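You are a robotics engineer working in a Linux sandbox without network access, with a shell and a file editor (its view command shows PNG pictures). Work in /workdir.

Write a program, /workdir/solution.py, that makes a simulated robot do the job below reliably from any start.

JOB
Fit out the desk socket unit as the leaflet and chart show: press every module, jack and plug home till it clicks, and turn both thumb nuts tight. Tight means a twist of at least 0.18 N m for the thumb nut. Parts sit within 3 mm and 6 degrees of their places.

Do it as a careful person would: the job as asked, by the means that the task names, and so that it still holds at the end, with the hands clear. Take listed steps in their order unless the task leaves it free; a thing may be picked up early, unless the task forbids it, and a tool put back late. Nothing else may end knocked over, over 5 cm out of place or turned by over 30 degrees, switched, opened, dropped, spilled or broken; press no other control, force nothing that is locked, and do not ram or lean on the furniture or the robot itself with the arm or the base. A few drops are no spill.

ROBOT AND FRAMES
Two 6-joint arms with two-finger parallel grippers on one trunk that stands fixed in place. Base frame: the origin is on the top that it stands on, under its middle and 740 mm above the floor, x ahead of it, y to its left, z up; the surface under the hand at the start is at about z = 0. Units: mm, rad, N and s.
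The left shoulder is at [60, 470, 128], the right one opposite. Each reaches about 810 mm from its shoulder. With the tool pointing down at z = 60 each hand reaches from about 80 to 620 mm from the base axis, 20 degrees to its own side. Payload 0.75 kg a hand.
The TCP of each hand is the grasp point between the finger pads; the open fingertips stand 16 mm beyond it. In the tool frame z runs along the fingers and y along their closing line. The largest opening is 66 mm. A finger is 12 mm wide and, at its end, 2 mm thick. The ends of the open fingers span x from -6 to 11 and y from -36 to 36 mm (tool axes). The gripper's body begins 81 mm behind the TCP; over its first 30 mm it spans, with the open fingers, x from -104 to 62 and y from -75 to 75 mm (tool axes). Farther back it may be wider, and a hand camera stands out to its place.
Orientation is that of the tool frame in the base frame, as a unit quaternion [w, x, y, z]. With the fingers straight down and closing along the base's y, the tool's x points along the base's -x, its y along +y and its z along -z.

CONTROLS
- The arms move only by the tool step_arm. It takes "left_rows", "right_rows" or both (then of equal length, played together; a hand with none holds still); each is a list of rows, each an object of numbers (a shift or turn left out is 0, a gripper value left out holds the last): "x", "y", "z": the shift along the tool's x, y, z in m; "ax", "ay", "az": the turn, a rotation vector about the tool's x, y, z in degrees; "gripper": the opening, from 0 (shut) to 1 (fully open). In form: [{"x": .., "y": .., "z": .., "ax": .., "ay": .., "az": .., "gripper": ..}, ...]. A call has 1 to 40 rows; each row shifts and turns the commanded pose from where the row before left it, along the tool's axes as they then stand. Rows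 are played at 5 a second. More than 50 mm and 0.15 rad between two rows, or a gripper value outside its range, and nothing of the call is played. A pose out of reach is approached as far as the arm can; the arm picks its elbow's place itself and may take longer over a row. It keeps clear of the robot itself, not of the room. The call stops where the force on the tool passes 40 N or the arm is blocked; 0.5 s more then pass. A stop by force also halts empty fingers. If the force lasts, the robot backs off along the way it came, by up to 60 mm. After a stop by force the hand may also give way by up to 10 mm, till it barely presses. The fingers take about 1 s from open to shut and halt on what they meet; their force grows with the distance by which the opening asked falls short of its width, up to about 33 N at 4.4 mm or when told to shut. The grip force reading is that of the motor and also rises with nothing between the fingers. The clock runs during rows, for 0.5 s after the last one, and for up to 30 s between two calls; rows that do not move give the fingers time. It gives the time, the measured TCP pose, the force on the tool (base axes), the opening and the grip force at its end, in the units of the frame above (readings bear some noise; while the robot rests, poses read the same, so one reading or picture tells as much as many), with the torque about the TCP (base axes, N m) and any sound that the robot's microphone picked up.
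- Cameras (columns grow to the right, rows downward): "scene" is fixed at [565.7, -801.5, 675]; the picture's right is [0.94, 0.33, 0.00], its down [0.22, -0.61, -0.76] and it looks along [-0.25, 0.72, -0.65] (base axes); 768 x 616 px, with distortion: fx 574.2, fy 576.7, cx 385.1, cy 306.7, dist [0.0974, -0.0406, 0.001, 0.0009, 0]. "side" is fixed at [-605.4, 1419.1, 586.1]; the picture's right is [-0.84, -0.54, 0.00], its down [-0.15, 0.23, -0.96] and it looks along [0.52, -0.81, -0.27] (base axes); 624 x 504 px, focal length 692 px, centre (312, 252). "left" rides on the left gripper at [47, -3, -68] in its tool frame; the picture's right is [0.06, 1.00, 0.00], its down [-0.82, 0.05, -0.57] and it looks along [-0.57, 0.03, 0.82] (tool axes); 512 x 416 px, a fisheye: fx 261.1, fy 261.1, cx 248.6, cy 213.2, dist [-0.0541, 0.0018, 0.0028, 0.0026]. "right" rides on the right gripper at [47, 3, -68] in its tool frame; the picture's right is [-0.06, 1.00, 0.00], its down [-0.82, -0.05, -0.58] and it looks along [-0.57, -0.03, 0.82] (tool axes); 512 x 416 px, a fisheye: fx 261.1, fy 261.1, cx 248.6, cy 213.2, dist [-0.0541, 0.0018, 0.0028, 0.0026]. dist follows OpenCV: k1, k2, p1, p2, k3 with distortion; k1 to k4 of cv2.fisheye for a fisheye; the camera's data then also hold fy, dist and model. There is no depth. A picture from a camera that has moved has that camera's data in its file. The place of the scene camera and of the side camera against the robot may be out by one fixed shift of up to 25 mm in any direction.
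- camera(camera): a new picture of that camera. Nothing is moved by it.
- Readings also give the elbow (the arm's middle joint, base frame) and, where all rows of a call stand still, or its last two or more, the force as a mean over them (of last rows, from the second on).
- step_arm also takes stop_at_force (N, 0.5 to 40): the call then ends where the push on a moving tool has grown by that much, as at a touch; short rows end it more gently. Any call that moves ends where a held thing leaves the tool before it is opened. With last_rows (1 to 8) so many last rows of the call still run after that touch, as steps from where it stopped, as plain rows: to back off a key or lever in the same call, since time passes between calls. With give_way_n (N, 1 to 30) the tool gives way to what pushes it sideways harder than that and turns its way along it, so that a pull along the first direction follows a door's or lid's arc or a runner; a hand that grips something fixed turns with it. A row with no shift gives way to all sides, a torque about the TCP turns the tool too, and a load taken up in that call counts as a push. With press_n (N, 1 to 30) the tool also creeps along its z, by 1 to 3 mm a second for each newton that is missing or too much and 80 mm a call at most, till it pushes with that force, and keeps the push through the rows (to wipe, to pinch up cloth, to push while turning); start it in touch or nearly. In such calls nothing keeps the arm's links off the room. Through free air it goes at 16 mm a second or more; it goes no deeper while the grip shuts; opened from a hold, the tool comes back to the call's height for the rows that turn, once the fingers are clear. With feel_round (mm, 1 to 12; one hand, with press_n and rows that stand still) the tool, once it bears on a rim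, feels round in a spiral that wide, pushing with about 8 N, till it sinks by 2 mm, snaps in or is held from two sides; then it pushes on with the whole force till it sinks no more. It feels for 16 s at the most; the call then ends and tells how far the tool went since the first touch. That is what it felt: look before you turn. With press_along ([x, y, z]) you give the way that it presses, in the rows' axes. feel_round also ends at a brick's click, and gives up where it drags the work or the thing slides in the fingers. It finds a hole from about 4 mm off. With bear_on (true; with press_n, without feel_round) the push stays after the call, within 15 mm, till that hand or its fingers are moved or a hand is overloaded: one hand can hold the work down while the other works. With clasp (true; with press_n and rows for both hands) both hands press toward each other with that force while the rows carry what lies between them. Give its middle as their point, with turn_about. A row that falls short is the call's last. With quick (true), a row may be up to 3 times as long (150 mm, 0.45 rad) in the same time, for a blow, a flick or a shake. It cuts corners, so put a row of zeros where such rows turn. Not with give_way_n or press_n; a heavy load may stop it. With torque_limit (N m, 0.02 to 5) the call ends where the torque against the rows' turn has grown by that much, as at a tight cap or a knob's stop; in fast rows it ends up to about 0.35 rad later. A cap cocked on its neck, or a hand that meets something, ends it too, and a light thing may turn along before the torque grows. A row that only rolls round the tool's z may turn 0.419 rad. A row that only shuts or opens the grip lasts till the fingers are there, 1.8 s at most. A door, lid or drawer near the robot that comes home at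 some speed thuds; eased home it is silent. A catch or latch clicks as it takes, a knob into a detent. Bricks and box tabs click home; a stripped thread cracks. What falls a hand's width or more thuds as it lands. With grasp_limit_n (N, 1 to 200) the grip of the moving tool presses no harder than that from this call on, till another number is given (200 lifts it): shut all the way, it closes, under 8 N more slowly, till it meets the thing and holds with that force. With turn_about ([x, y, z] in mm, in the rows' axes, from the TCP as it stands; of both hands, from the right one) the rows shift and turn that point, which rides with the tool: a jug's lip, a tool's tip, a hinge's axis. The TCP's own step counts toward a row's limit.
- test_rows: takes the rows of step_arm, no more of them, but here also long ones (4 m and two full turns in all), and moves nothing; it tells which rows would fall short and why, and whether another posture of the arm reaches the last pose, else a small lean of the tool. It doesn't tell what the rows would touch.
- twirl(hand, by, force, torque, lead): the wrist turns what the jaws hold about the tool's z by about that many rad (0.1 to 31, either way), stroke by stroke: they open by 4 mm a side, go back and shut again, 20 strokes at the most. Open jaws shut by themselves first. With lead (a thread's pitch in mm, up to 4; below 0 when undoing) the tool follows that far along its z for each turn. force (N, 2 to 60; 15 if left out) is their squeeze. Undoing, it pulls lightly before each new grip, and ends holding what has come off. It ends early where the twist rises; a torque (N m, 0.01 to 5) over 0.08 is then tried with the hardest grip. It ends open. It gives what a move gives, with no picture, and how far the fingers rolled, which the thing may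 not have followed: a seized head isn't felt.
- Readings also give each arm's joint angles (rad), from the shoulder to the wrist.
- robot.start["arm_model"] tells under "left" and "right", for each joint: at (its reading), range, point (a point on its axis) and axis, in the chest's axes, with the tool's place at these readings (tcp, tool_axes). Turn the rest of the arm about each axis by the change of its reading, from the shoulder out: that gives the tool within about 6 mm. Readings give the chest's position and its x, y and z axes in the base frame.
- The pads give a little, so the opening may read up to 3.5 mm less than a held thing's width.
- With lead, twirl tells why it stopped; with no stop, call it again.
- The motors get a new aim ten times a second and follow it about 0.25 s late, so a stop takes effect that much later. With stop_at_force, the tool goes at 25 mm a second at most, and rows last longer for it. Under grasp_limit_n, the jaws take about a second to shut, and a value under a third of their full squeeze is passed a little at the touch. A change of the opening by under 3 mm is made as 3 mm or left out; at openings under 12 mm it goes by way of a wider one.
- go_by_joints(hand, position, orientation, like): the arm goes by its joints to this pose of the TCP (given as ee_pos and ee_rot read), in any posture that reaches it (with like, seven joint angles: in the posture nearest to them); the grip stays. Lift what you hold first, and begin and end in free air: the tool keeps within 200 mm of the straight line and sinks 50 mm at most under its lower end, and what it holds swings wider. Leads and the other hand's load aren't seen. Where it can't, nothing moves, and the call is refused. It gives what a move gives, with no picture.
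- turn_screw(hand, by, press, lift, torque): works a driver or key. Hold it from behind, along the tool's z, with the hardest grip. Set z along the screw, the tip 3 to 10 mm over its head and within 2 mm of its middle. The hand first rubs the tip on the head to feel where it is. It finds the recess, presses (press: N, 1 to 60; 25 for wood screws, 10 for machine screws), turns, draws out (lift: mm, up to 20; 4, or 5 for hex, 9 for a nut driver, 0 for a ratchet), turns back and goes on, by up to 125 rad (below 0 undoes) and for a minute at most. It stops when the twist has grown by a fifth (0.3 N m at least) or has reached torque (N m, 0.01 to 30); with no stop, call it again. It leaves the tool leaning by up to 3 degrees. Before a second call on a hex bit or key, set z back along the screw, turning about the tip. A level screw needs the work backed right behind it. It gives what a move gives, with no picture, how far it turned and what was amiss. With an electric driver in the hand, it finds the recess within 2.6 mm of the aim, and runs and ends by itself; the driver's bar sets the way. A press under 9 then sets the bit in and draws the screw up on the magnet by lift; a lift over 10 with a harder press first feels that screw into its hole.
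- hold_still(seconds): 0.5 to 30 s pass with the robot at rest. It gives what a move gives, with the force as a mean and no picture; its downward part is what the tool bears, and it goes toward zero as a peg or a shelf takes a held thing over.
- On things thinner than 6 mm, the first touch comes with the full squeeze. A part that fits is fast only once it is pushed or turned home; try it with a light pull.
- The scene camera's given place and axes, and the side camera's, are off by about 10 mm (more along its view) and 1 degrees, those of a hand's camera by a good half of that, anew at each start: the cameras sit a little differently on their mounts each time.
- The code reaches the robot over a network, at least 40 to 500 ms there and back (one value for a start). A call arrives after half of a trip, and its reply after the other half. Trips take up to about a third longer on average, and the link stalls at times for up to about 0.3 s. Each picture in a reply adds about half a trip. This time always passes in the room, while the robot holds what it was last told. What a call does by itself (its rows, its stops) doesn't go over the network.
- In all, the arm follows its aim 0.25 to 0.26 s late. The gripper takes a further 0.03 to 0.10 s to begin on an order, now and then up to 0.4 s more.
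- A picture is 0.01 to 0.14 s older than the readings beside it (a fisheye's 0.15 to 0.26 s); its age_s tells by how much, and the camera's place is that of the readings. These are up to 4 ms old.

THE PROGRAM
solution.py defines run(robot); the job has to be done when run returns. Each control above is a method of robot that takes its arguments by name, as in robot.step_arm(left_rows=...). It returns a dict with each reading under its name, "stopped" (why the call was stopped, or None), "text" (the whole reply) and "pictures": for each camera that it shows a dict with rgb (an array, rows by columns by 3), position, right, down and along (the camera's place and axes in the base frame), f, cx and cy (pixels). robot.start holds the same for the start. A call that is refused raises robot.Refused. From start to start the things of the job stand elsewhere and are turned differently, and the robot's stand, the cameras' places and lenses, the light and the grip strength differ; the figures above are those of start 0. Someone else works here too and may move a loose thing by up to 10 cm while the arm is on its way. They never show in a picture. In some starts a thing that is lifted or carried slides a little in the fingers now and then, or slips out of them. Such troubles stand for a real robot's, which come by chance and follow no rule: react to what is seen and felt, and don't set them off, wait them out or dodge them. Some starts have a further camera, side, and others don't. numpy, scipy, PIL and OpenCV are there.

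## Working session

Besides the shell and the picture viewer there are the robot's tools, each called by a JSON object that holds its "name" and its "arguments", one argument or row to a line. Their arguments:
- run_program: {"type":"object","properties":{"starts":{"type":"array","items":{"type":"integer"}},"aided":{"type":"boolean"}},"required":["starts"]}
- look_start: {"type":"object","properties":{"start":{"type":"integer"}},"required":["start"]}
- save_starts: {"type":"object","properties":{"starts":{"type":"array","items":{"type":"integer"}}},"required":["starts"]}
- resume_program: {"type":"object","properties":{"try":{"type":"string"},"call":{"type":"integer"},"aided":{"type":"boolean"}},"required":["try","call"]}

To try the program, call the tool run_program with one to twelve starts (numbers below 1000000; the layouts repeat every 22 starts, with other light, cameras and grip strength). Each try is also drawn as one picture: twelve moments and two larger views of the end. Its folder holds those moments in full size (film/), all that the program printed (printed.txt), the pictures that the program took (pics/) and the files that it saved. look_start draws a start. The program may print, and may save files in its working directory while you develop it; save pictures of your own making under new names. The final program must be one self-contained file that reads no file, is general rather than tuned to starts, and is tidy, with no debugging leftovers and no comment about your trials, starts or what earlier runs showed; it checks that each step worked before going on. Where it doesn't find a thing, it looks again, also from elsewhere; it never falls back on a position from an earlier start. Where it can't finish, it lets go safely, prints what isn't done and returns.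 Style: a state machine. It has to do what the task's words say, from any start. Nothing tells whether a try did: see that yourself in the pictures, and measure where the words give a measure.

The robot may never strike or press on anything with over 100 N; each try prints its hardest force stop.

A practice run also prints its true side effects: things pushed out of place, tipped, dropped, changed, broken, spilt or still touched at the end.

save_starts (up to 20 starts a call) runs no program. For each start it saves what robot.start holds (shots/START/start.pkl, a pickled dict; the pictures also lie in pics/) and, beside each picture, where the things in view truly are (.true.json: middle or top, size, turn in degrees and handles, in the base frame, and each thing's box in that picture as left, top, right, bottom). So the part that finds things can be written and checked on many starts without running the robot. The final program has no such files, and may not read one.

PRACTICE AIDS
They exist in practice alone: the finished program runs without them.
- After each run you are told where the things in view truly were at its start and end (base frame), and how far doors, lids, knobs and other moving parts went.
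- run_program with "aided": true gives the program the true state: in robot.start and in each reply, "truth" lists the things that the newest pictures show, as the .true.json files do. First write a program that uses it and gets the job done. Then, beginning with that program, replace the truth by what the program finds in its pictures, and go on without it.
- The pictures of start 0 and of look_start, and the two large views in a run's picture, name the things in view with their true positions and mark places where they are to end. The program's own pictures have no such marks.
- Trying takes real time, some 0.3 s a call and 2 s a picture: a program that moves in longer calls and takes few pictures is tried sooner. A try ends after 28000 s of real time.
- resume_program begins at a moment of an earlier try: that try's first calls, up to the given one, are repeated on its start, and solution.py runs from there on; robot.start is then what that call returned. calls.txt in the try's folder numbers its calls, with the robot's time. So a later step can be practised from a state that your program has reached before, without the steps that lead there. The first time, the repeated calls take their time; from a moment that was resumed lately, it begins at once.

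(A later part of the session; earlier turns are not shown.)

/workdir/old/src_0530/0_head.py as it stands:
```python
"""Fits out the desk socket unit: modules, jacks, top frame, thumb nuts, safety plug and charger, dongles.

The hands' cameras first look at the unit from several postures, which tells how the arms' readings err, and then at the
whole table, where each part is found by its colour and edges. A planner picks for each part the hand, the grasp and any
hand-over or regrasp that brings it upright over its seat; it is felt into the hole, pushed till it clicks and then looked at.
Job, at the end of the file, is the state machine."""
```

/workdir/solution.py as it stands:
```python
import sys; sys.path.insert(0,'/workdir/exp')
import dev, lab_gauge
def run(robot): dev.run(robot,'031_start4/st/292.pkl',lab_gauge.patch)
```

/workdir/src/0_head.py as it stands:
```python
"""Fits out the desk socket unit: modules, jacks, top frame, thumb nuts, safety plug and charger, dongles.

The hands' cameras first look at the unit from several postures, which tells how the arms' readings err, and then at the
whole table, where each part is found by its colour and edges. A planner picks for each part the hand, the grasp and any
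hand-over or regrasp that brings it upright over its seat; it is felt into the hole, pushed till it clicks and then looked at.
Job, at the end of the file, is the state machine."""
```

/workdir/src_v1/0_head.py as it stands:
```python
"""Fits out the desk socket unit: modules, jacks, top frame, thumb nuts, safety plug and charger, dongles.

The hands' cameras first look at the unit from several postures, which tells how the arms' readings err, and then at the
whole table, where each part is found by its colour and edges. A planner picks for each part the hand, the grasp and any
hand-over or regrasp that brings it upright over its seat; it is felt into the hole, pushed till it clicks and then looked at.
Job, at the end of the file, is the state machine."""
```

```bash
cd /workdir && wc -l src/*.py && cat build.py && ls exp
```

```text
     6 src/0_head.py
   108 src/a_geom.py
   401 src/b_vision.py
   153 src/c_arm.py
   214 src/d_things.py
   105 src/e_parts.py
   193 src/e_rcontrol.py
   118 src/f_room.py
   136 src/g_move.py
   247 src/h_find.py
   203 src/h_survey.py
   204 src/i_plan.py
   572 src/k_job.py
  2660 total
"""python build.py final|dev [resume] : writes solution.py"""
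import sys,glob,re
mode=sys.argv[1]
if mode=='dev':
    extra=sys.argv[2] if len(sys.argv)>2 else ''
    open('solution.py','w').write("import sys; sys.path.insert(0,'/workdir/exp')\nimport dev\nfrom lib import *\ndef run(robot): dev.run(robot%s)\n"%(','+extra if extra else ''))
else:
    text=open('src/0_head.py').read()+''.join(open(f).read() for f in sorted(glob.glob('src/[a-y]_*.py')))
    text=''.join(l for l in text.splitlines(True) if not re.match(r'\s*(log|show)\(',l))
    compile(text,'solution.py','exec')
    open('solution.py','w').write(text); print(len(text.splitlines()),'lines')
__pycache__
asym.py
asym2.py
ba.py
base.py
cal.pkl
cal.py
data.py
dbg.py
det.py
det.sh
dev.py
ed.py
fing.py
fingerP.pkl
first.py
fix.py
fix0.pkl
fix2.py
fix3.pkl
fix3.py
fr.py
hts.py
kin.py
lab.py
lab_gauge.py
lib.py
loads.py
mv.py
parts.py
parts2.py
reach.py
sh.py
sm.py
sv.py
t_find.py
t_load.py
t_mod.py
t_plan.py
t_plan2.py
t_search.py
unitP.pkl
vz.py
```

```bash
cd /workdir && cat src/k_job.py
```

```text
# ---------------------------------------------------------------- the job

State = enum.Enum("State", "SURVEY CHOOSE SEEK APPROACH TAKE DECIDE HAND_OVER SET_DOWN INSERT INSPECT PRESS GAUGE TIGHTEN "
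                           "TAKE_FRAME SET_FRAME RECOVER FINISH END")
MOST_EFFORTS, MOST_TROUBLES = 24, 80
TIGHTENING, NUT_OPENING = (0.28, 0.28, 0.25, 0.25, 0.21, 0.21), 33.0
SLID = 4.0
PRESSES = (10, 18, 26, 32, 32)
CATCH = (0.45, 2.0)


class Job:
    """The state machine. Each state is the method of its name, and returns the next state."""

    def __init__(self, robot):
        self.room = Room(make_things())
        self.body = Scout(robot, self.room)
        self.arms = list(self.body.arms.values())
        self.thing, self.plan, self.arm, self.detail, self.attempt = None, None, None, None, None
        self.reached, self.reason, self.troubles = None, None, 0

    def run(self, state=State.SURVEY):
        while state is not State.END:
            log(state.name, self.thing and self.thing.name, job=self, state=state)
            self.attempt = None if state is not State.RECOVER else self.attempt
            try:
                state = getattr(self, state.name.lower())()
            except Trouble as trouble:
                log("TROUBLE", trouble)
                self.troubles, self.reason = self.troubles + 1, trouble
                state = State.END if state is State.FINISH else State.RECOVER if self.troubles < MOST_TROUBLES else State.FINISH
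            self.listen()
        undone = [thing.name for thing in self.room.things if not thing.home]
        print("Not done: " + ", ".join(undone) if undone else "Every part has clicked home and both thumb nuts are tight.")

    def listen(self):
        """Note what has clicked in and what has popped out. Returns whether the thing in hand is clicked in."""
        sounds, self.body.sounds = self.body.sounds, []
        for sound in sounds:
            fast = [t for t in self.room.things if t.clicked]
            if sound != "pop" and self.thing:
                self.thing.clicked = True
            elif fast:
                loosened = self.thing if self.thing in fast else min(fast, key=lambda t: min(norm(t.middle - a.tool[:3, 3]) for a in self.arms))
                loosened.clicked, loosened.home = False, False
        return bool(self.thing and self.thing.clicked)

    def survey(self):
        room = self.room
        views = self.body.survey()
        frame, loose = next(t for t in room.things if t.kind is FRAME), [t for t in room.things if t.kind is not FRAME]
        find_frame(views, frame, room, room.unit @ pose((FRAME_X, 0, 12)), 15, 4)
        find_boards(views, room)
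        find_things(views, loose, room, True)
        room.unexplored = []
        log("unit", room.unit[:3, 3], [(t.name, round(t.merit, 2)) for t in room.things if t.merit < SURE])
        self.body.seek([t for t in loose if t.merit < SURE], None, views)
        for thing in loose:
            thing.searches = int(thing.pose is None)
        left, right = (t for t in loose if t.kind is NUT)
        if left.pose is not None and right.pose is not None and left.pose[1, 3] < right.pose[1, 3]:
            left.pose, right.pose = right.pose, left.pose
        return State.CHOOSE

    def in_the_way(self, thing, margin):
        """The loose things that are on a thing's way into its seat, or that lie on the frame."""
        seat = self.room.seats(thing)[0]
        poses = lifted(seat, np.arange(2, thing.kind.depth + 25, 8)[:, None])
        if thing.kind is FRAME:
            poses = np.concatenate([poses, lifted(thing.pose, np.array([[8], [20]]))])
        hulls = shape_hulls(thing.shape, pose())
        return [t for t in self.room.placed([thing]) if not (t.home or t.entered or t.kind is FRAME)
                and clearance(hulls, poses, Blocks([(t.shape.boxes, t.pose, 0)]), margin + 1).min() < margin]

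    def takes_up(self, thing, aside):
        """Plan for a thing, and tell whether there is a way."""
        self.thing, thing.efforts = thing, thing.efforts + 1
        self.plan = Plan(self.body, thing, aside)
        return np.isfinite(self.plan.pick(self.arms).cost)

    def choose(self):
        """Take the leaflet's steps in their order; first find what is lost, and clear away what is in the way."""
        todo = [t for t in self.room.things if not t.home]
        stage = min((t.stage for t in todo), default=math.inf)
        self.thing = next((t for t in todo if t.pose is None and t.searches < (3 if t.stage == stage else 1)), None)
        if self.thing:
            return State.SEEK
        for thing in (t for t in self.room.placed() if t.entered and t.host and t.efforts < MOST_EFFORTS):
            if (not thing.host.entered or thing.stage > FRAME_STEP >= stage) and self.takes_up(thing, True):
                return State.APPROACH
        due = [t for t in todo if t.stage == stage and t.pose is not None and t.efforts < MOST_EFFORTS]
        due.sort(key=lambda t: (not t.entered, t.efforts // 8, round(t.shape.hi[2]), abs(t.middle[1])))
        blockers = {t: [] if t.entered else self.in_the_way(t, -1) for t in due}
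        for blocker in dict.fromkeys(sum(blockers.values(), [])):
            if blocker.efforts < MOST_EFFORTS and self.takes_up(blocker, True):
                return State.APPROACH
        for thing in (t for t in due if not blockers[t]):
            if thing.kind is FRAME or thing.entered:
                self.thing, thing.efforts = thing, thing.efforts + 1
                doubtful = thing.host and thing.host.twofold and not thing.clicked and (thing.on_trial or thing.presses)
                return {FRAME: State.TAKE_FRAME, NUT: State.TIGHTEN}.get(thing.kind, State.GAUGE if doubtful else State.PRESS)
            if self.takes_up(thing, False):
                return State.APPROACH
        for thing in due:
            near = [t for t in self.room.placed([thing]) if not (t.home or t.entered or t.kind is FRAME)
                    and norm(t.middle - thing.middle) < t.shape.radius + thing.shape.radius + 25]
            for neighbour in near + self.in_the_way(thing, 25):
                if neighbour.efforts < MOST_EFFORTS and self.takes_up(neighbour, True):
                    return State.APPROACH
        for thing in due:
            thing.efforts += 6
            thing.lose(thing.middle)
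        return State.CHOOSE if due else State.FINISH

    def seek(self):
        thing = self.thing
        thing.searches += 1
        if thing.twofold:
            thing.proven, thing.turns = False, 2
        if thing.kind is FRAME:
            self.body.seek_frame(thing)
        else:
            self.body.seek([thing], thing.last_seen)
        if thing.pose is not None:
            thing.searches = 0
        return State.CHOOSE

    def stand_off(self, arms):
        """Go near the best grasp, and return it."""
        pick = self.plan.pick(arms)
        if not np.isfinite(pick.cost):
            raise Trouble("no way to take it")
        self.arm, self.thing.pose, self.attempt = pick.arm, pick.pose, (pick.arm.hand, pick.pose @ pick.tool)
        goal = lifted(backed(pick.pose @ pick.tool, 25), 28)
        log("  pick %.1f" % pick.cost, self.arm.hand, "site", self.plan.grasps.points[pick.number][2], self.plan.grasps.widths[pick.number], "open", pick.opening, "tilt %.0f" % angle_to(goal[:3, 2], -EZ), "skew %.0f" % angle_to(pick.tool[:3, 1], self.plan.grasps.tools[pick.number, :3, 1]), self.thing.middle)
        if np.abs(difference(goal, self.arm.tool) / (12, 12, 12, 0.2, 0.2, 0.2)).max() > 1 or abs(pick.opening - self.arm.width) > 2:
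            self.body.park(self.body.other(self.arm))
            self.body.travel(self.arm, goal, pick.opening)
        return pick

    def approach(self):
        self.stand_off(self.arms)
        if self.body.sight_lying(self.body.look(self.arm), self.thing, 7.5):
            return State.TAKE
        self.thing.lose(self.thing.middle)
        return State.CHOOSE

    def close_on(self, arm, number, T):
        """Shut the fingers on the thing at T, which they square and centre."""
        grasps, opening = self.plan.grasps, arm.width
        self.body.grip({arm: 0})
        log("  shut", arm.width, grasps.widths[number], arm.force)
        if abs(arm.width + 0.7 - grasps.widths[number]) > 2.6:
            self.body.grip({arm: opening})
            raise Trouble("the fingers did not shut on it as they should")
        T = inv(self.reached) @ T
        point, closing = apply(T, grasps.points[number]), T[:3, :3] @ grasps.tools[number, :3, 1]
        arm.grasp = pose(point * (1, 0, 1), exp_rot(np.cross(closing, EY))) @ pose(-point) @ T
        arm.load, arm.held_width = self.thing, grasps.widths[number]

    def reach(self, arm, goal):
        self.body.slide(arm, goal, 5)
        miss = norm(apply(arm.tool, TIP) - apply(goal, TIP))
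        log("  reached", apply(inv(goal), arm.tool[:3, 3]), arm.force)
        if miss > 6:
            raise Trouble("the fingers were held up")
        if miss > 1.6:
            self.body.slide(arm, goal, 3)
            log("  reached", apply(inv(goal), arm.tool[:3, 3]), arm.force)
        self.reached = arm.tool

    def take(self):
        body, thing = self.body, self.thing
        pick, arm = self.stand_off([self.arm]), self.arm
        body.slide(arm, backed(thing.pose @ pick.tool, 18), 10)
        if not body.sight_lying(body.look(arm), thing, 3):
            thing.lose(thing.middle)
            raise Trouble("it is no longer there")
        self.reach(arm, thing.pose @ pick.tool)
        self.close_on(arm, pick.number, thing.pose)
        where, thing.pose = thing.middle, None
        body.withdraw(arm, 60, EZ)
        self.listen()
        thing.lose(where)
        body.sight_load(arm, body.look(arm))
        return State.DECIDE

    def decide(self):
        self.thing.efforts += 1
        cost, state, self.detail = self.plan.next_move(self.arm)
        if not self.plan.aside and (self.thing.efforts > MOST_EFFORTS or not np.isfinite(cost)):
            self.plan = Plan(self.body, self.thing, True)
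            cost, state, self.detail = self.plan.next_move(self.arm)
        log("  next %.1f" % cost, self.arm.hand, "tilt %.0f" % angle_to(inv(self.arm.grasp)[:3, 2], -EZ))
        if np.isfinite(cost) and self.thing.efforts < MOST_EFFORTS + 5:
            return state
        self.put_off([self.arm])
        return State.CHOOSE

    def put_off(self, arms):
        """Lower what the hands hold till it bears, and let go."""
        for _ in range(3):
            heights = [arm.tool[2, 3] for arm in arms]
            self.body.play({arm: [arm.command] * 25 for arm in arms}, press_n=4, press_along=(-arms[0].tool[2, :3]).tolist())
            if max(height - arm.tool[2, 3] for height, arm in zip(heights, arms)) < 40:
                break
        for arm in arms:
            arm.load.lose(apply(arm.tool, TIP))
        self.let_go({arm: arm.width + 12 for arm in arms})

    def let_go(self, openings, distance=22, rise=30):
        for arm in openings:
            arm.load = None
        self.body.grip(openings)
        for arm in openings:
            self.body.withdraw(arm, distance)
            if rise:
                self.body.withdraw(arm, rise, EZ)

    def hand_over(self):
        body, thing, giver, number = self.body, self.thing, self.arm, self.detail
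        taker, grasp = body.other(giver), self.plan.grasps.tools[number]
        opening, self.attempt = self.plan.grasps.widths[number] + 2 * PASS_SLACK, ("pass", grasp)
        place = meeting(body, giver, grasp, opening)
        log("  meet", place[:3, 3], "site", self.plan.grasps.points[number][2], self.plan.grasps.widths[number], "V %.0f" % angle_to(grasp[:3, 2], inv(giver.grasp)[:3, 2]))
        body.park(taker)
        body.travel(giver, place @ inv(giver.grasp))
        if body.sight_load(giver, body.look(giver)) > SLID:
            return State.DECIDE
        T, views = giver.tool @ giver.grasp, []
        body.travel(taker, backed(T @ grasp, 62), opening)
        views.append(body.look(taker))
        body.slide(taker, backed(T @ grasp, 22), 10)
        views.append(body.look(taker))
        hand = [(solid_shape(gripper_boxes(giver.width)), giver.tool)]
        fits = [fit_shape(views, thing.shape, shifted(T, d), firm(1.2, 0.8, lever=T[:3, :3] @ thing.shape.middle), hand, (5, 3, 2), T, 200)
                for d in np.r_[np.zeros((1, 3)), np.eye(3) * 2.5, np.eye(3) * -2.5]]
        fit = max(fits, key=lambda f: f.score - 0.01 * norm(f.T - T) ** 2)
        log("  offered %.2f" % fit.score, difference(fit.T, T) * (1, 1, 1, 57, 57, 57))
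        show(views[1], "offered", thing, fit.T)
        if fit.score < 0.45 and body.sight_load(giver, body.look(giver)) > SLID:
            body.withdraw(taker, 50)
            return State.DECIDE
        T = fit.T if fit.score > 0.35 else T
        self.reach(taker, T @ grasp)
        self.close_on(taker, number, T)
        self.arm = taker
        self.let_go({giver: giver.held_width + 2 * PASS_SLACK}, 65, 0)
        body.sight_load(taker, body.look(taker))
        body.park(giver)
        return State.DECIDE

    def set_down(self):
        body, arm, thing, (place, opening) = self.body, self.arm, self.thing, self.detail
        self.attempt = arm.hand, place @ inv(arm.grasp)
        log("  down at", apply(place, thing.shape.middle), place[2, :3])
        body.park(body.other(arm))
        body.travel(arm, lifted(place, 50) @ inv(arm.grasp))
        if body.sight_load(arm, body.look(arm)) > SLID:
            return State.DECIDE
        body.slide(arm, lifted(place, 8) @ inv(arm.grasp), 10)
        body.slide(arm, lifted(place, -1) @ inv(arm.grasp), 2.5)
        height = (arm.tool @ arm.grasp - place)[2, 3]
        log("  down", (arm.tool @ arm.grasp - place)[:3, 3], arm.force)
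        if height > 5:
            raise Trouble("something is under it")
        thing.pose, thing.merit = lifted(arm.tool @ arm.grasp, -height), SURE
        self.let_go({arm: opening})
        return State.CHOOSE

    def feel(self, arm, force):
        """Press down and feel round for the hole."""
        self.body.play({arm: [arm.command] * 3}, press_n=force, feel_round=3, press_along=(-arm.tool[2, :3]).tolist())

    def push(self, arm, point, forces):
        """Push straight down at a point, ever harder till it clicks, and ease off."""
        for force in forces:
            if self.listen():
                break
            command = arm.bearing(point, -EZ * force)
            whole = self.body.play({arm: list(np.linspace(arm.command, command, 4)[1:]) + [command] * 3})
            log("  push", force, "%.1f" % apply(arm.tool, TIP)[2], arm.force)
            if not whole:
                break
        self.body.relax(arm)

    def sight_hole(self, view, seat):
        """Where the arm has to put its load for it to be at seat, by a view of both."""
        thing, mouth = self.thing, apply(inv(self.room.unit), seat[:3, 3]) + EZ * self.thing.kind.depth
< truncated lines 292-298 >
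...y.look(arm)
            body.sight_load(arm, view)
            off = difference(view.tool @ arm.grasp, self.sight_hole(view, seat))
            log("  in?", off * (1, 1, 1, 57, 57, 57))
            height = off[2]
            if norm(off[:2]) > 3 or norm(off[3:5]) > rad(10) or height > thing.kind.depth - np.clip(0.4 * thing.kind.depth, 3.5, 9):
                return False
        thing.pose, thing.merit, thing.entered, thing.presses = lifted(seat, max(height, 0)), SURE, not self.plan.aside, 0
        return True

    def insert(self):
        """Bring the thing over its hole as the camera sees both, and feel it in."""
        body, arm, thing, (seat, opening) = self.body, self.arm, self.thing, self.detail
        depth, self.attempt, thing.offered = thing.kind.depth, (arm.hand, seat @ inv(arm.grasp)), True
        inward = unit((shoulder(arm.hand) - seat[:3, 3]) * (1, 1, 0))
        body.park(body.other(arm))
        body.travel(arm, lifted(seat, depth + 38) @ inv(arm.grasp))
        for offset in (0.6 * inward, 0 * inward, 2 * inward, np.cross(EZ, inward) * 1.5, np.cross(inward, EZ) * 1.5):
            body.slide(arm, lifted(seat, depth + 12) @ inv(arm.grasp))
            view = body.look(arm)
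            if body.sight_load(arm, view) > SLID:
                body.withdraw(arm, 25, EZ)
                return State.DECIDE
            found = self.sight_hole(view, seat)
            body.hover(arm, shifted(found, EZ * (depth + 2.5) + offset) @ inv(arm.grasp), arm.grasp[:3, 3], 0.9)
            log("  over", (arm.tool @ arm.grasp - found)[:3, 3] - EZ * depth, inward)
            self.feel(arm, 2 if thing.on_trial else 6 if thing.kind is NUT or self.plan.aside else 20)
            log("  felt", (arm.tool @ arm.grasp - found)[:3, 3], arm.force)
            before = arm.grasp
            if self.is_in(arm, seat):
                self.let_go({arm: opening}, 30, 25 * self.plan.aside)
                return State.CHOOSE if self.plan.aside else State.INSPECT
            body.withdraw(arm, max(20, depth + 22 - (arm.tool @ arm.grasp - found)[2, 3]), EZ)
            if norm(arm.grasp - before) > SLID:
                break
        raise Trouble("it does not go in")

    def inspect(self):
        """A part is home when it has clicked and is seen to sit low."""
        thing = self.thing
        seat = self.room.seat_near(thing, thing.pose)
        merit, _ = self.body.sight_seated(self.body.look(self.arm), thing)
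        if self.listen() and ((thing.pose - seat)[2, 3] < 1.8 or thing.presses > 0):
            thing.pose, thing.home = seat, True
            if thing.host:
                thing.host.proven = True
        elif merit < 0.56 and not thing.clicked:
            thing.lose(seat[:3, 3])
        elif thing.presses > 2:
            thing.entered = False
        self.body.withdraw(self.arm, 25, EZ)
        return State.CHOOSE

    def come_over(self, point, width, turns):
        """Bring the best placed hand, upright, over a point of the thing in its seat. Returns its pose there, as it sees it."""
        body, thing, options = self.body, self.thing, []
        tools = np.array([tool_at(apply(thing.pose, point), self.room.unit[:3, :3] @ rot_z(rad(turn)) @ EY, -EZ) for turn in turns])
        gaps = clearance(gripper_hulls(width), tools, self.room.blocks([thing]), 8)
        for arm in self.arms:
            q = arm.geometry.rough_joints(tools)
            costs = strain(q) + strain(arm.geometry.rough_joints(lifted(tools, 30))) + crowding(gaps) + 0.1 * np.nan_to_num(np.abs(q - arm.q)).sum(1)
            options.append((costs.min(), arm, tools[costs.argmin()]))
        cost, self.arm, goal = min(options, key=lambda option: option[0])
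        if not np.isfinite(cost):
            raise Trouble("no hand gets there")
        body.park(body.other(self.arm))
        body.travel(self.arm, lifted(goal, 30), width)
        merit, error = body.sight_seated(body.look(self.arm), thing)
        if merit < 0.56 and not thing.clicked:
            thing.lose(thing.middle)
            raise Trouble("it is not in its seat")
        return error @ tool_at(apply(thing.pose, point), goal[:3, 1], -EZ)

    def press(self):
        """Press a part home with the fingertips."""
        thing = self.thing
        thing.presses += 1
        top = EZ * (42 if thing.kind is MODULE else thing.shape.hi[2])
        goal = self.come_over(top, thing.kind.straddle, (0, 180) if thing.kind.straddle else (0, 90, 180, 270))
        self.body.slide(self.arm, lifted(goal, 1), 5)
        clicked, thing.clicked = thing.clicked, False
        self.push(self.arm, apply(goal, TIP), PRESSES[:2] if clicked else PRESSES)
        thing.clicked = self.listen() or clicked
        self.body.withdraw(self.arm, 30)
        self.body.grip({self.arm: 50})
        return State.INSPECT

    def gauge(self):
        """Feel how high a part stands in a twofold module. In its own hole it rests on the catch, or else clicks when pressed;
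        if it does neither, the module has to be turned round."""
        body, thing, host = self.body, self.thing, self.thing.host
        thing.presses += 1
        goal, arm = self.come_over(EZ * thing.shape.hi[2], MODULE.straddle, (0, 180)), self.arm
        goal, rise = lifted(goal, (self.room.seat_near(thing, thing.pose) - thing.pose)[2, 3]), thing.shape.hi[2] - thing.kind.depth
        face = body.touch(arm, lifted(goal, -rise))
        body.slide(arm, lifted(goal, 12))
        body.grip({arm: thing.kind.straddle})
        goal = lifted(goal, face + rise - apply(goal, TIP)[2])
        proud = body.touch(arm, goal) - face - rise
        log("  proud %.2f" % proud)
        if not (thing.on_trial and CATCH[0] < proud < CATCH[1]):
            self.push(arm, apply(goal, TIP), PRESSES)
            proud = body.touch(arm, goal) - face - rise
            log("  proud %.2f" % proud)
        host.proven = self.listen() or -1.5 < proud < CATCH[1]
        if -1.5 < proud < CATCH[0] and not thing.clicked:
            host.pose, host.turns, host.entered, host.home = self.room.seats(host)[0] @ pose(R=tipped(2, 180)), 1, False, False
        body.withdraw(arm, 30)
        body.grip({arm: 50})
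        return State.INSPECT

    def stroke(self, arm, goal, squeeze, angle, step, torque):
        """Take the nut anew and turn it on by an angle. Returns whether the twist rose to a torque (N m) on the way."""
        body, end = self.body, 2.8 * SIDE[arm.hand]
        body.grip({arm: NUT_OPENING})
        if abs(arm.q[5] + end) < angle + 0.05:
            body.roll(arm, SIDE[arm.hand] * (arm.q[5] - end), 0.41)
        goal = min(goal @ pose(R=rot_z(circle_steps(0.5))), key=lambda T: norm(T - arm.tool))
        if norm((goal - arm.tool)[:3, 3]) > 1.5:
            body.hover(arm, goal, np.zeros(3), 1.5)
        body.grip({arm: 0}, squeeze)
        log("  stroke", arm.width, arm.squeeze, (arm.tool - goal)[:3, 3], "%.2f" % arm.q[5], "%.2f" % arm.torque[2])
        if abs(arm.width - 24.3) > 2.5:
            raise Trouble("the nut is not between the fingers")
        stopped = not body.roll(arm, angle, step, torque_limit=torque)
        log("  turned", arm.width, arm.squeeze, (arm.tool - goal)[:3, 3], "%.2f" % arm.q[5], "%.2f" % arm.torque[2], arm.force)
        return stopped

    def tighten(self):
        """Run a thumb nut down with a light grip, then turn it with a firm one. It is home when the twist has risen and it sits low."""
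        body, nut = self.body, self.thing
        seat = lifted(self.room.seats(nut)[0], -NUT_TRAVEL)
        goal = self.come_over(EZ * (5.5 + (seat - nut.pose)[2, 3]), NUT_OPENING + 4, range(0, 360, 30)) @ pose((TIP[0], 0, 0))
        arm = self.arm
        self.reach(arm, goal)
        any(self.stroke(arm, goal, 18, 5.5, 0.4, 0.1) for _ in range(10))
        stops = itertools.accumulate(self.stroke(arm, goal, 200, 1.2, 0.04, torque) for torque in TIGHTENING)
        tight = 2 in stops
        body.grip({arm: NUT_OPENING + 4})
        body.withdraw(arm, 30, EZ)
        body.sight_seated(body.look(arm), nut)
        if tight and (nut.pose - seat)[2, 3] < 3:
            nut.pose, nut.home = seat, True
        return State.CHOOSE

    def take_frame(self):
        """Take the frame by both ends."""
        body, frame, seat, grasps = self.body, self.thing, self.room.seats(self.thing)[0], {}
        frame.pose = max(frame.pose @ pose(R=rot_z(circle_steps(180))), key=lambda T: T[1, 1])
        for arm in self.arms:
            side, ends = SIDE[arm.hand], np.array([165, 175, 155, 185, 145, 135, 125])
            tools = np.array([tool_at(np.array([0, side * y, 3.0]), side * EX, -EZ) for y in ends])
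            costs = access(arm, np.array([frame.pose, seat])[:, None] @ tools, 58.2, self.room.blocks([frame]), 45, frame.mishaps)[0]
            tool, sighted = tools[np.argmin(np.minimum(costs, 50).sum(0) + np.abs(ends - 165) / 40)], frame.pose
            self.attempt = arm.hand, frame.pose @ tool
            body.travel(arm, lifted(frame.pose @ tool, 42), OPENING)
            for reach in (7, 2):
                view, others = body.look(arm), self.room.shapes([frame])
                starts = [sighted] + best_starts([view], frame.shape, [sighted], level_shifts(reach, 1), 1, others, 150)
                fit = best_fit([view], frame.shape, starts, firm((2, 2, 0.6), 0.4, lever=(sighted @ tool - sighted)[:3, 3]), others)
                log("  frame %.2f" % fit.score, tool[1, 3], difference(fit.T, sighted) * (1, 1, 1, 57, 57, 57))
                show(view, "frame", frame, fit.T, tool[:3, 3])
                if fit.score < 0.4:
                    frame.lose(frame.middle)
                    raise Trouble("the frame is no longer there")
                sighted = fit.T
                body.hover(arm, lifted(sighted @ tool, 13), TIP, 1.3)
            self.reach(arm, sighted @ tool)
            grasps[arm] = inv(arm.tool) @ sighted
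        body.grip({arm: 0 for arm in self.arms})
        if any(abs(arm.width - 57.7) > 2.5 for arm in self.arms):
            body.grip({arm: OPENING for arm in self.arms})
            raise Trouble("the fingers did not shut on the frame")
        for arm in self.arms:
            arm.load, arm.grasp = frame, grasps[arm]
        self.detail = frame.pose
        frame.lose(frame.middle)
        return State.SET_FRAME

    def set_frame(self):
        """Carry the frame over the studs, and feel each end onto its own."""
        body, frame, start, seat = self.body, self.thing, self.detail, self.room.seats(self.thing)[0]
        holes, studs = {arm: EY * STUD_Y * SIDE[arm.hand] for arm in self.arms}, {}
        held, over = {arm: inv(start) @ arm.tool for arm in self.arms}, lifted(seat, FRAME.depth + 14)

        def carry(A, B, count):
            body.follow({arm: [arm.joints(nudged(A, difference(B, A) * k / count) @ held[arm]) for k in range(1, count + 1)] for arm in self.arms})

        def gap(arm):
            return apply(arm.tool @ arm.grasp, holes[arm]) - studs[arm]

        raised = lifted(start, (over - start)[2, 3])
        carry(start, raised, 8)
        carry(raised, over, 10)
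        for _ in range(3):
            for arm in self.arms:
                view = body.look(arm)
                T = view.tool @ arm.grasp
                fit = fit_shape([view], frame.shape, T, firm(1.3, 1.0, lever=T[:3, :3] @ holes[arm]), self.room.shapes())
                arm.grasp = inv(view.tool) @ fit.T
                studs[arm] = apply(body.sight_place(view, holes[arm] + EZ * 50, [(frame.shape, fit.T)]) @ seat, holes[arm])
                log("  frame %.2f" % fit.score, gap(arm))
            body.follow({arm: [arm.joints(shifted(arm.tool, (EZ * (FRAME.depth + 2) - gap(arm)) * k / 4)) for k in range(1, 5)] for arm in self.arms})
            for arm in self.arms * 3:
                if gap(arm)[2] > 1.0:
                    self.feel(arm, 8)
                    log("  felt", *[gap(a) for a in self.arms])
            if max(gap(arm)[2] for arm in self.arms) < 8:
                break
            body.follow({arm: [arm.joints(lifted(arm.tool, (FRAME.depth + 12 - gap(arm)[2]) * k / 8)) for k in range(1, 9)] for arm in self.arms})
        else:
            carry(over, raised, 10)
            carry(raised, start, 10)
            frame.pose = start
            self.let_go({arm: OPENING for arm in self.arms})
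            return State.CHOOSE
        body.play({arm: [arm.command] * 10 for arm in self.arms}, press_n=10)
        log("  pressed", *[gap(a) for a in self.arms])
        frame.pose, heights = seat, []
        self.let_go({arm: OPENING for arm in self.arms}, 35, 0)
        for arm in self.arms:
            view = body.look(arm)
            body.sight_place(view, holes[arm] + EZ * 50, [])
            fit = best_fit([view], frame.shape, lifted(seat, np.array([[0], [3], [7]])), firm((0.5, 0.5, 2), 0.7, lever=holes[arm]), self.room.shapes([frame]))
            heights.append((apply(fit.T, holes[arm]) - apply(seat, holes[arm]))[2] if fit.score > 0.35 else np.inf)
            show(view, "seated", frame, fit.T, holes[arm])
            body.withdraw(arm, 25, EZ)
        log("  frame heights", heights)
        frame.home = max(heights) < 2.5
        return State.CHOOSE

    def recover(self):
        """Back off, and see what the hands still hold."""
        body = self.body
        body.call("hold_still", seconds=1.0)
        if self.thing and self.attempt:
            self.thing.mishaps.append(self.attempt)
        dropped = [arm for arm in self.arms if arm.load and arm.width < EMPTY]
        for arm in dropped:
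            arm.load.lose(apply(arm.tool, TIP))
            arm.load = None
        holders = [arm for arm in self.arms if arm.load]
        if holders and holders[0].load.kind is FRAME:
            self.put_off(holders)
            holders = []
        elif len(holders) > 1:
            self.let_go({body.other(self.arm): body.other(self.arm).width + 2 * PASS_SLACK}, 0, 0)
            holders = [self.arm]
        for arm in self.arms:
            if arm not in holders and (arm.tool[2, 3] < 120 or norm((arm.tool - body.other(arm).tool)[:3, 3]) < 80):
                body.withdraw(arm, 55)
        if not holders:
            return State.SURVEY if self.room.unexplored else State.CHOOSE
        self.arm = holders[0]
        if self.listen() and self.thing.kind is not NUT:
            self.thing.pose = self.room.seat_near(self.thing, self.arm.tool @ self.arm.grasp)
            self.thing.entered = True
            self.let_go({self.arm: self.arm.width + 9}, 30, 0)
            return State.INSPECT
        if self.arm.tool[2, 3] < 140:
            body.withdraw(self.arm, 35, EZ)
        body.sight_load(self.arm, body.look(self.arm))
        return State.DECIDE

    def finish(self):
        holders = [arm for arm in self.arms if arm.load]
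        if holders:
            self.put_off(holders)
        for arm in self.arms:
            self.body.park(arm)
        return State.END


def run(robot):
    Job(robot).run()
```

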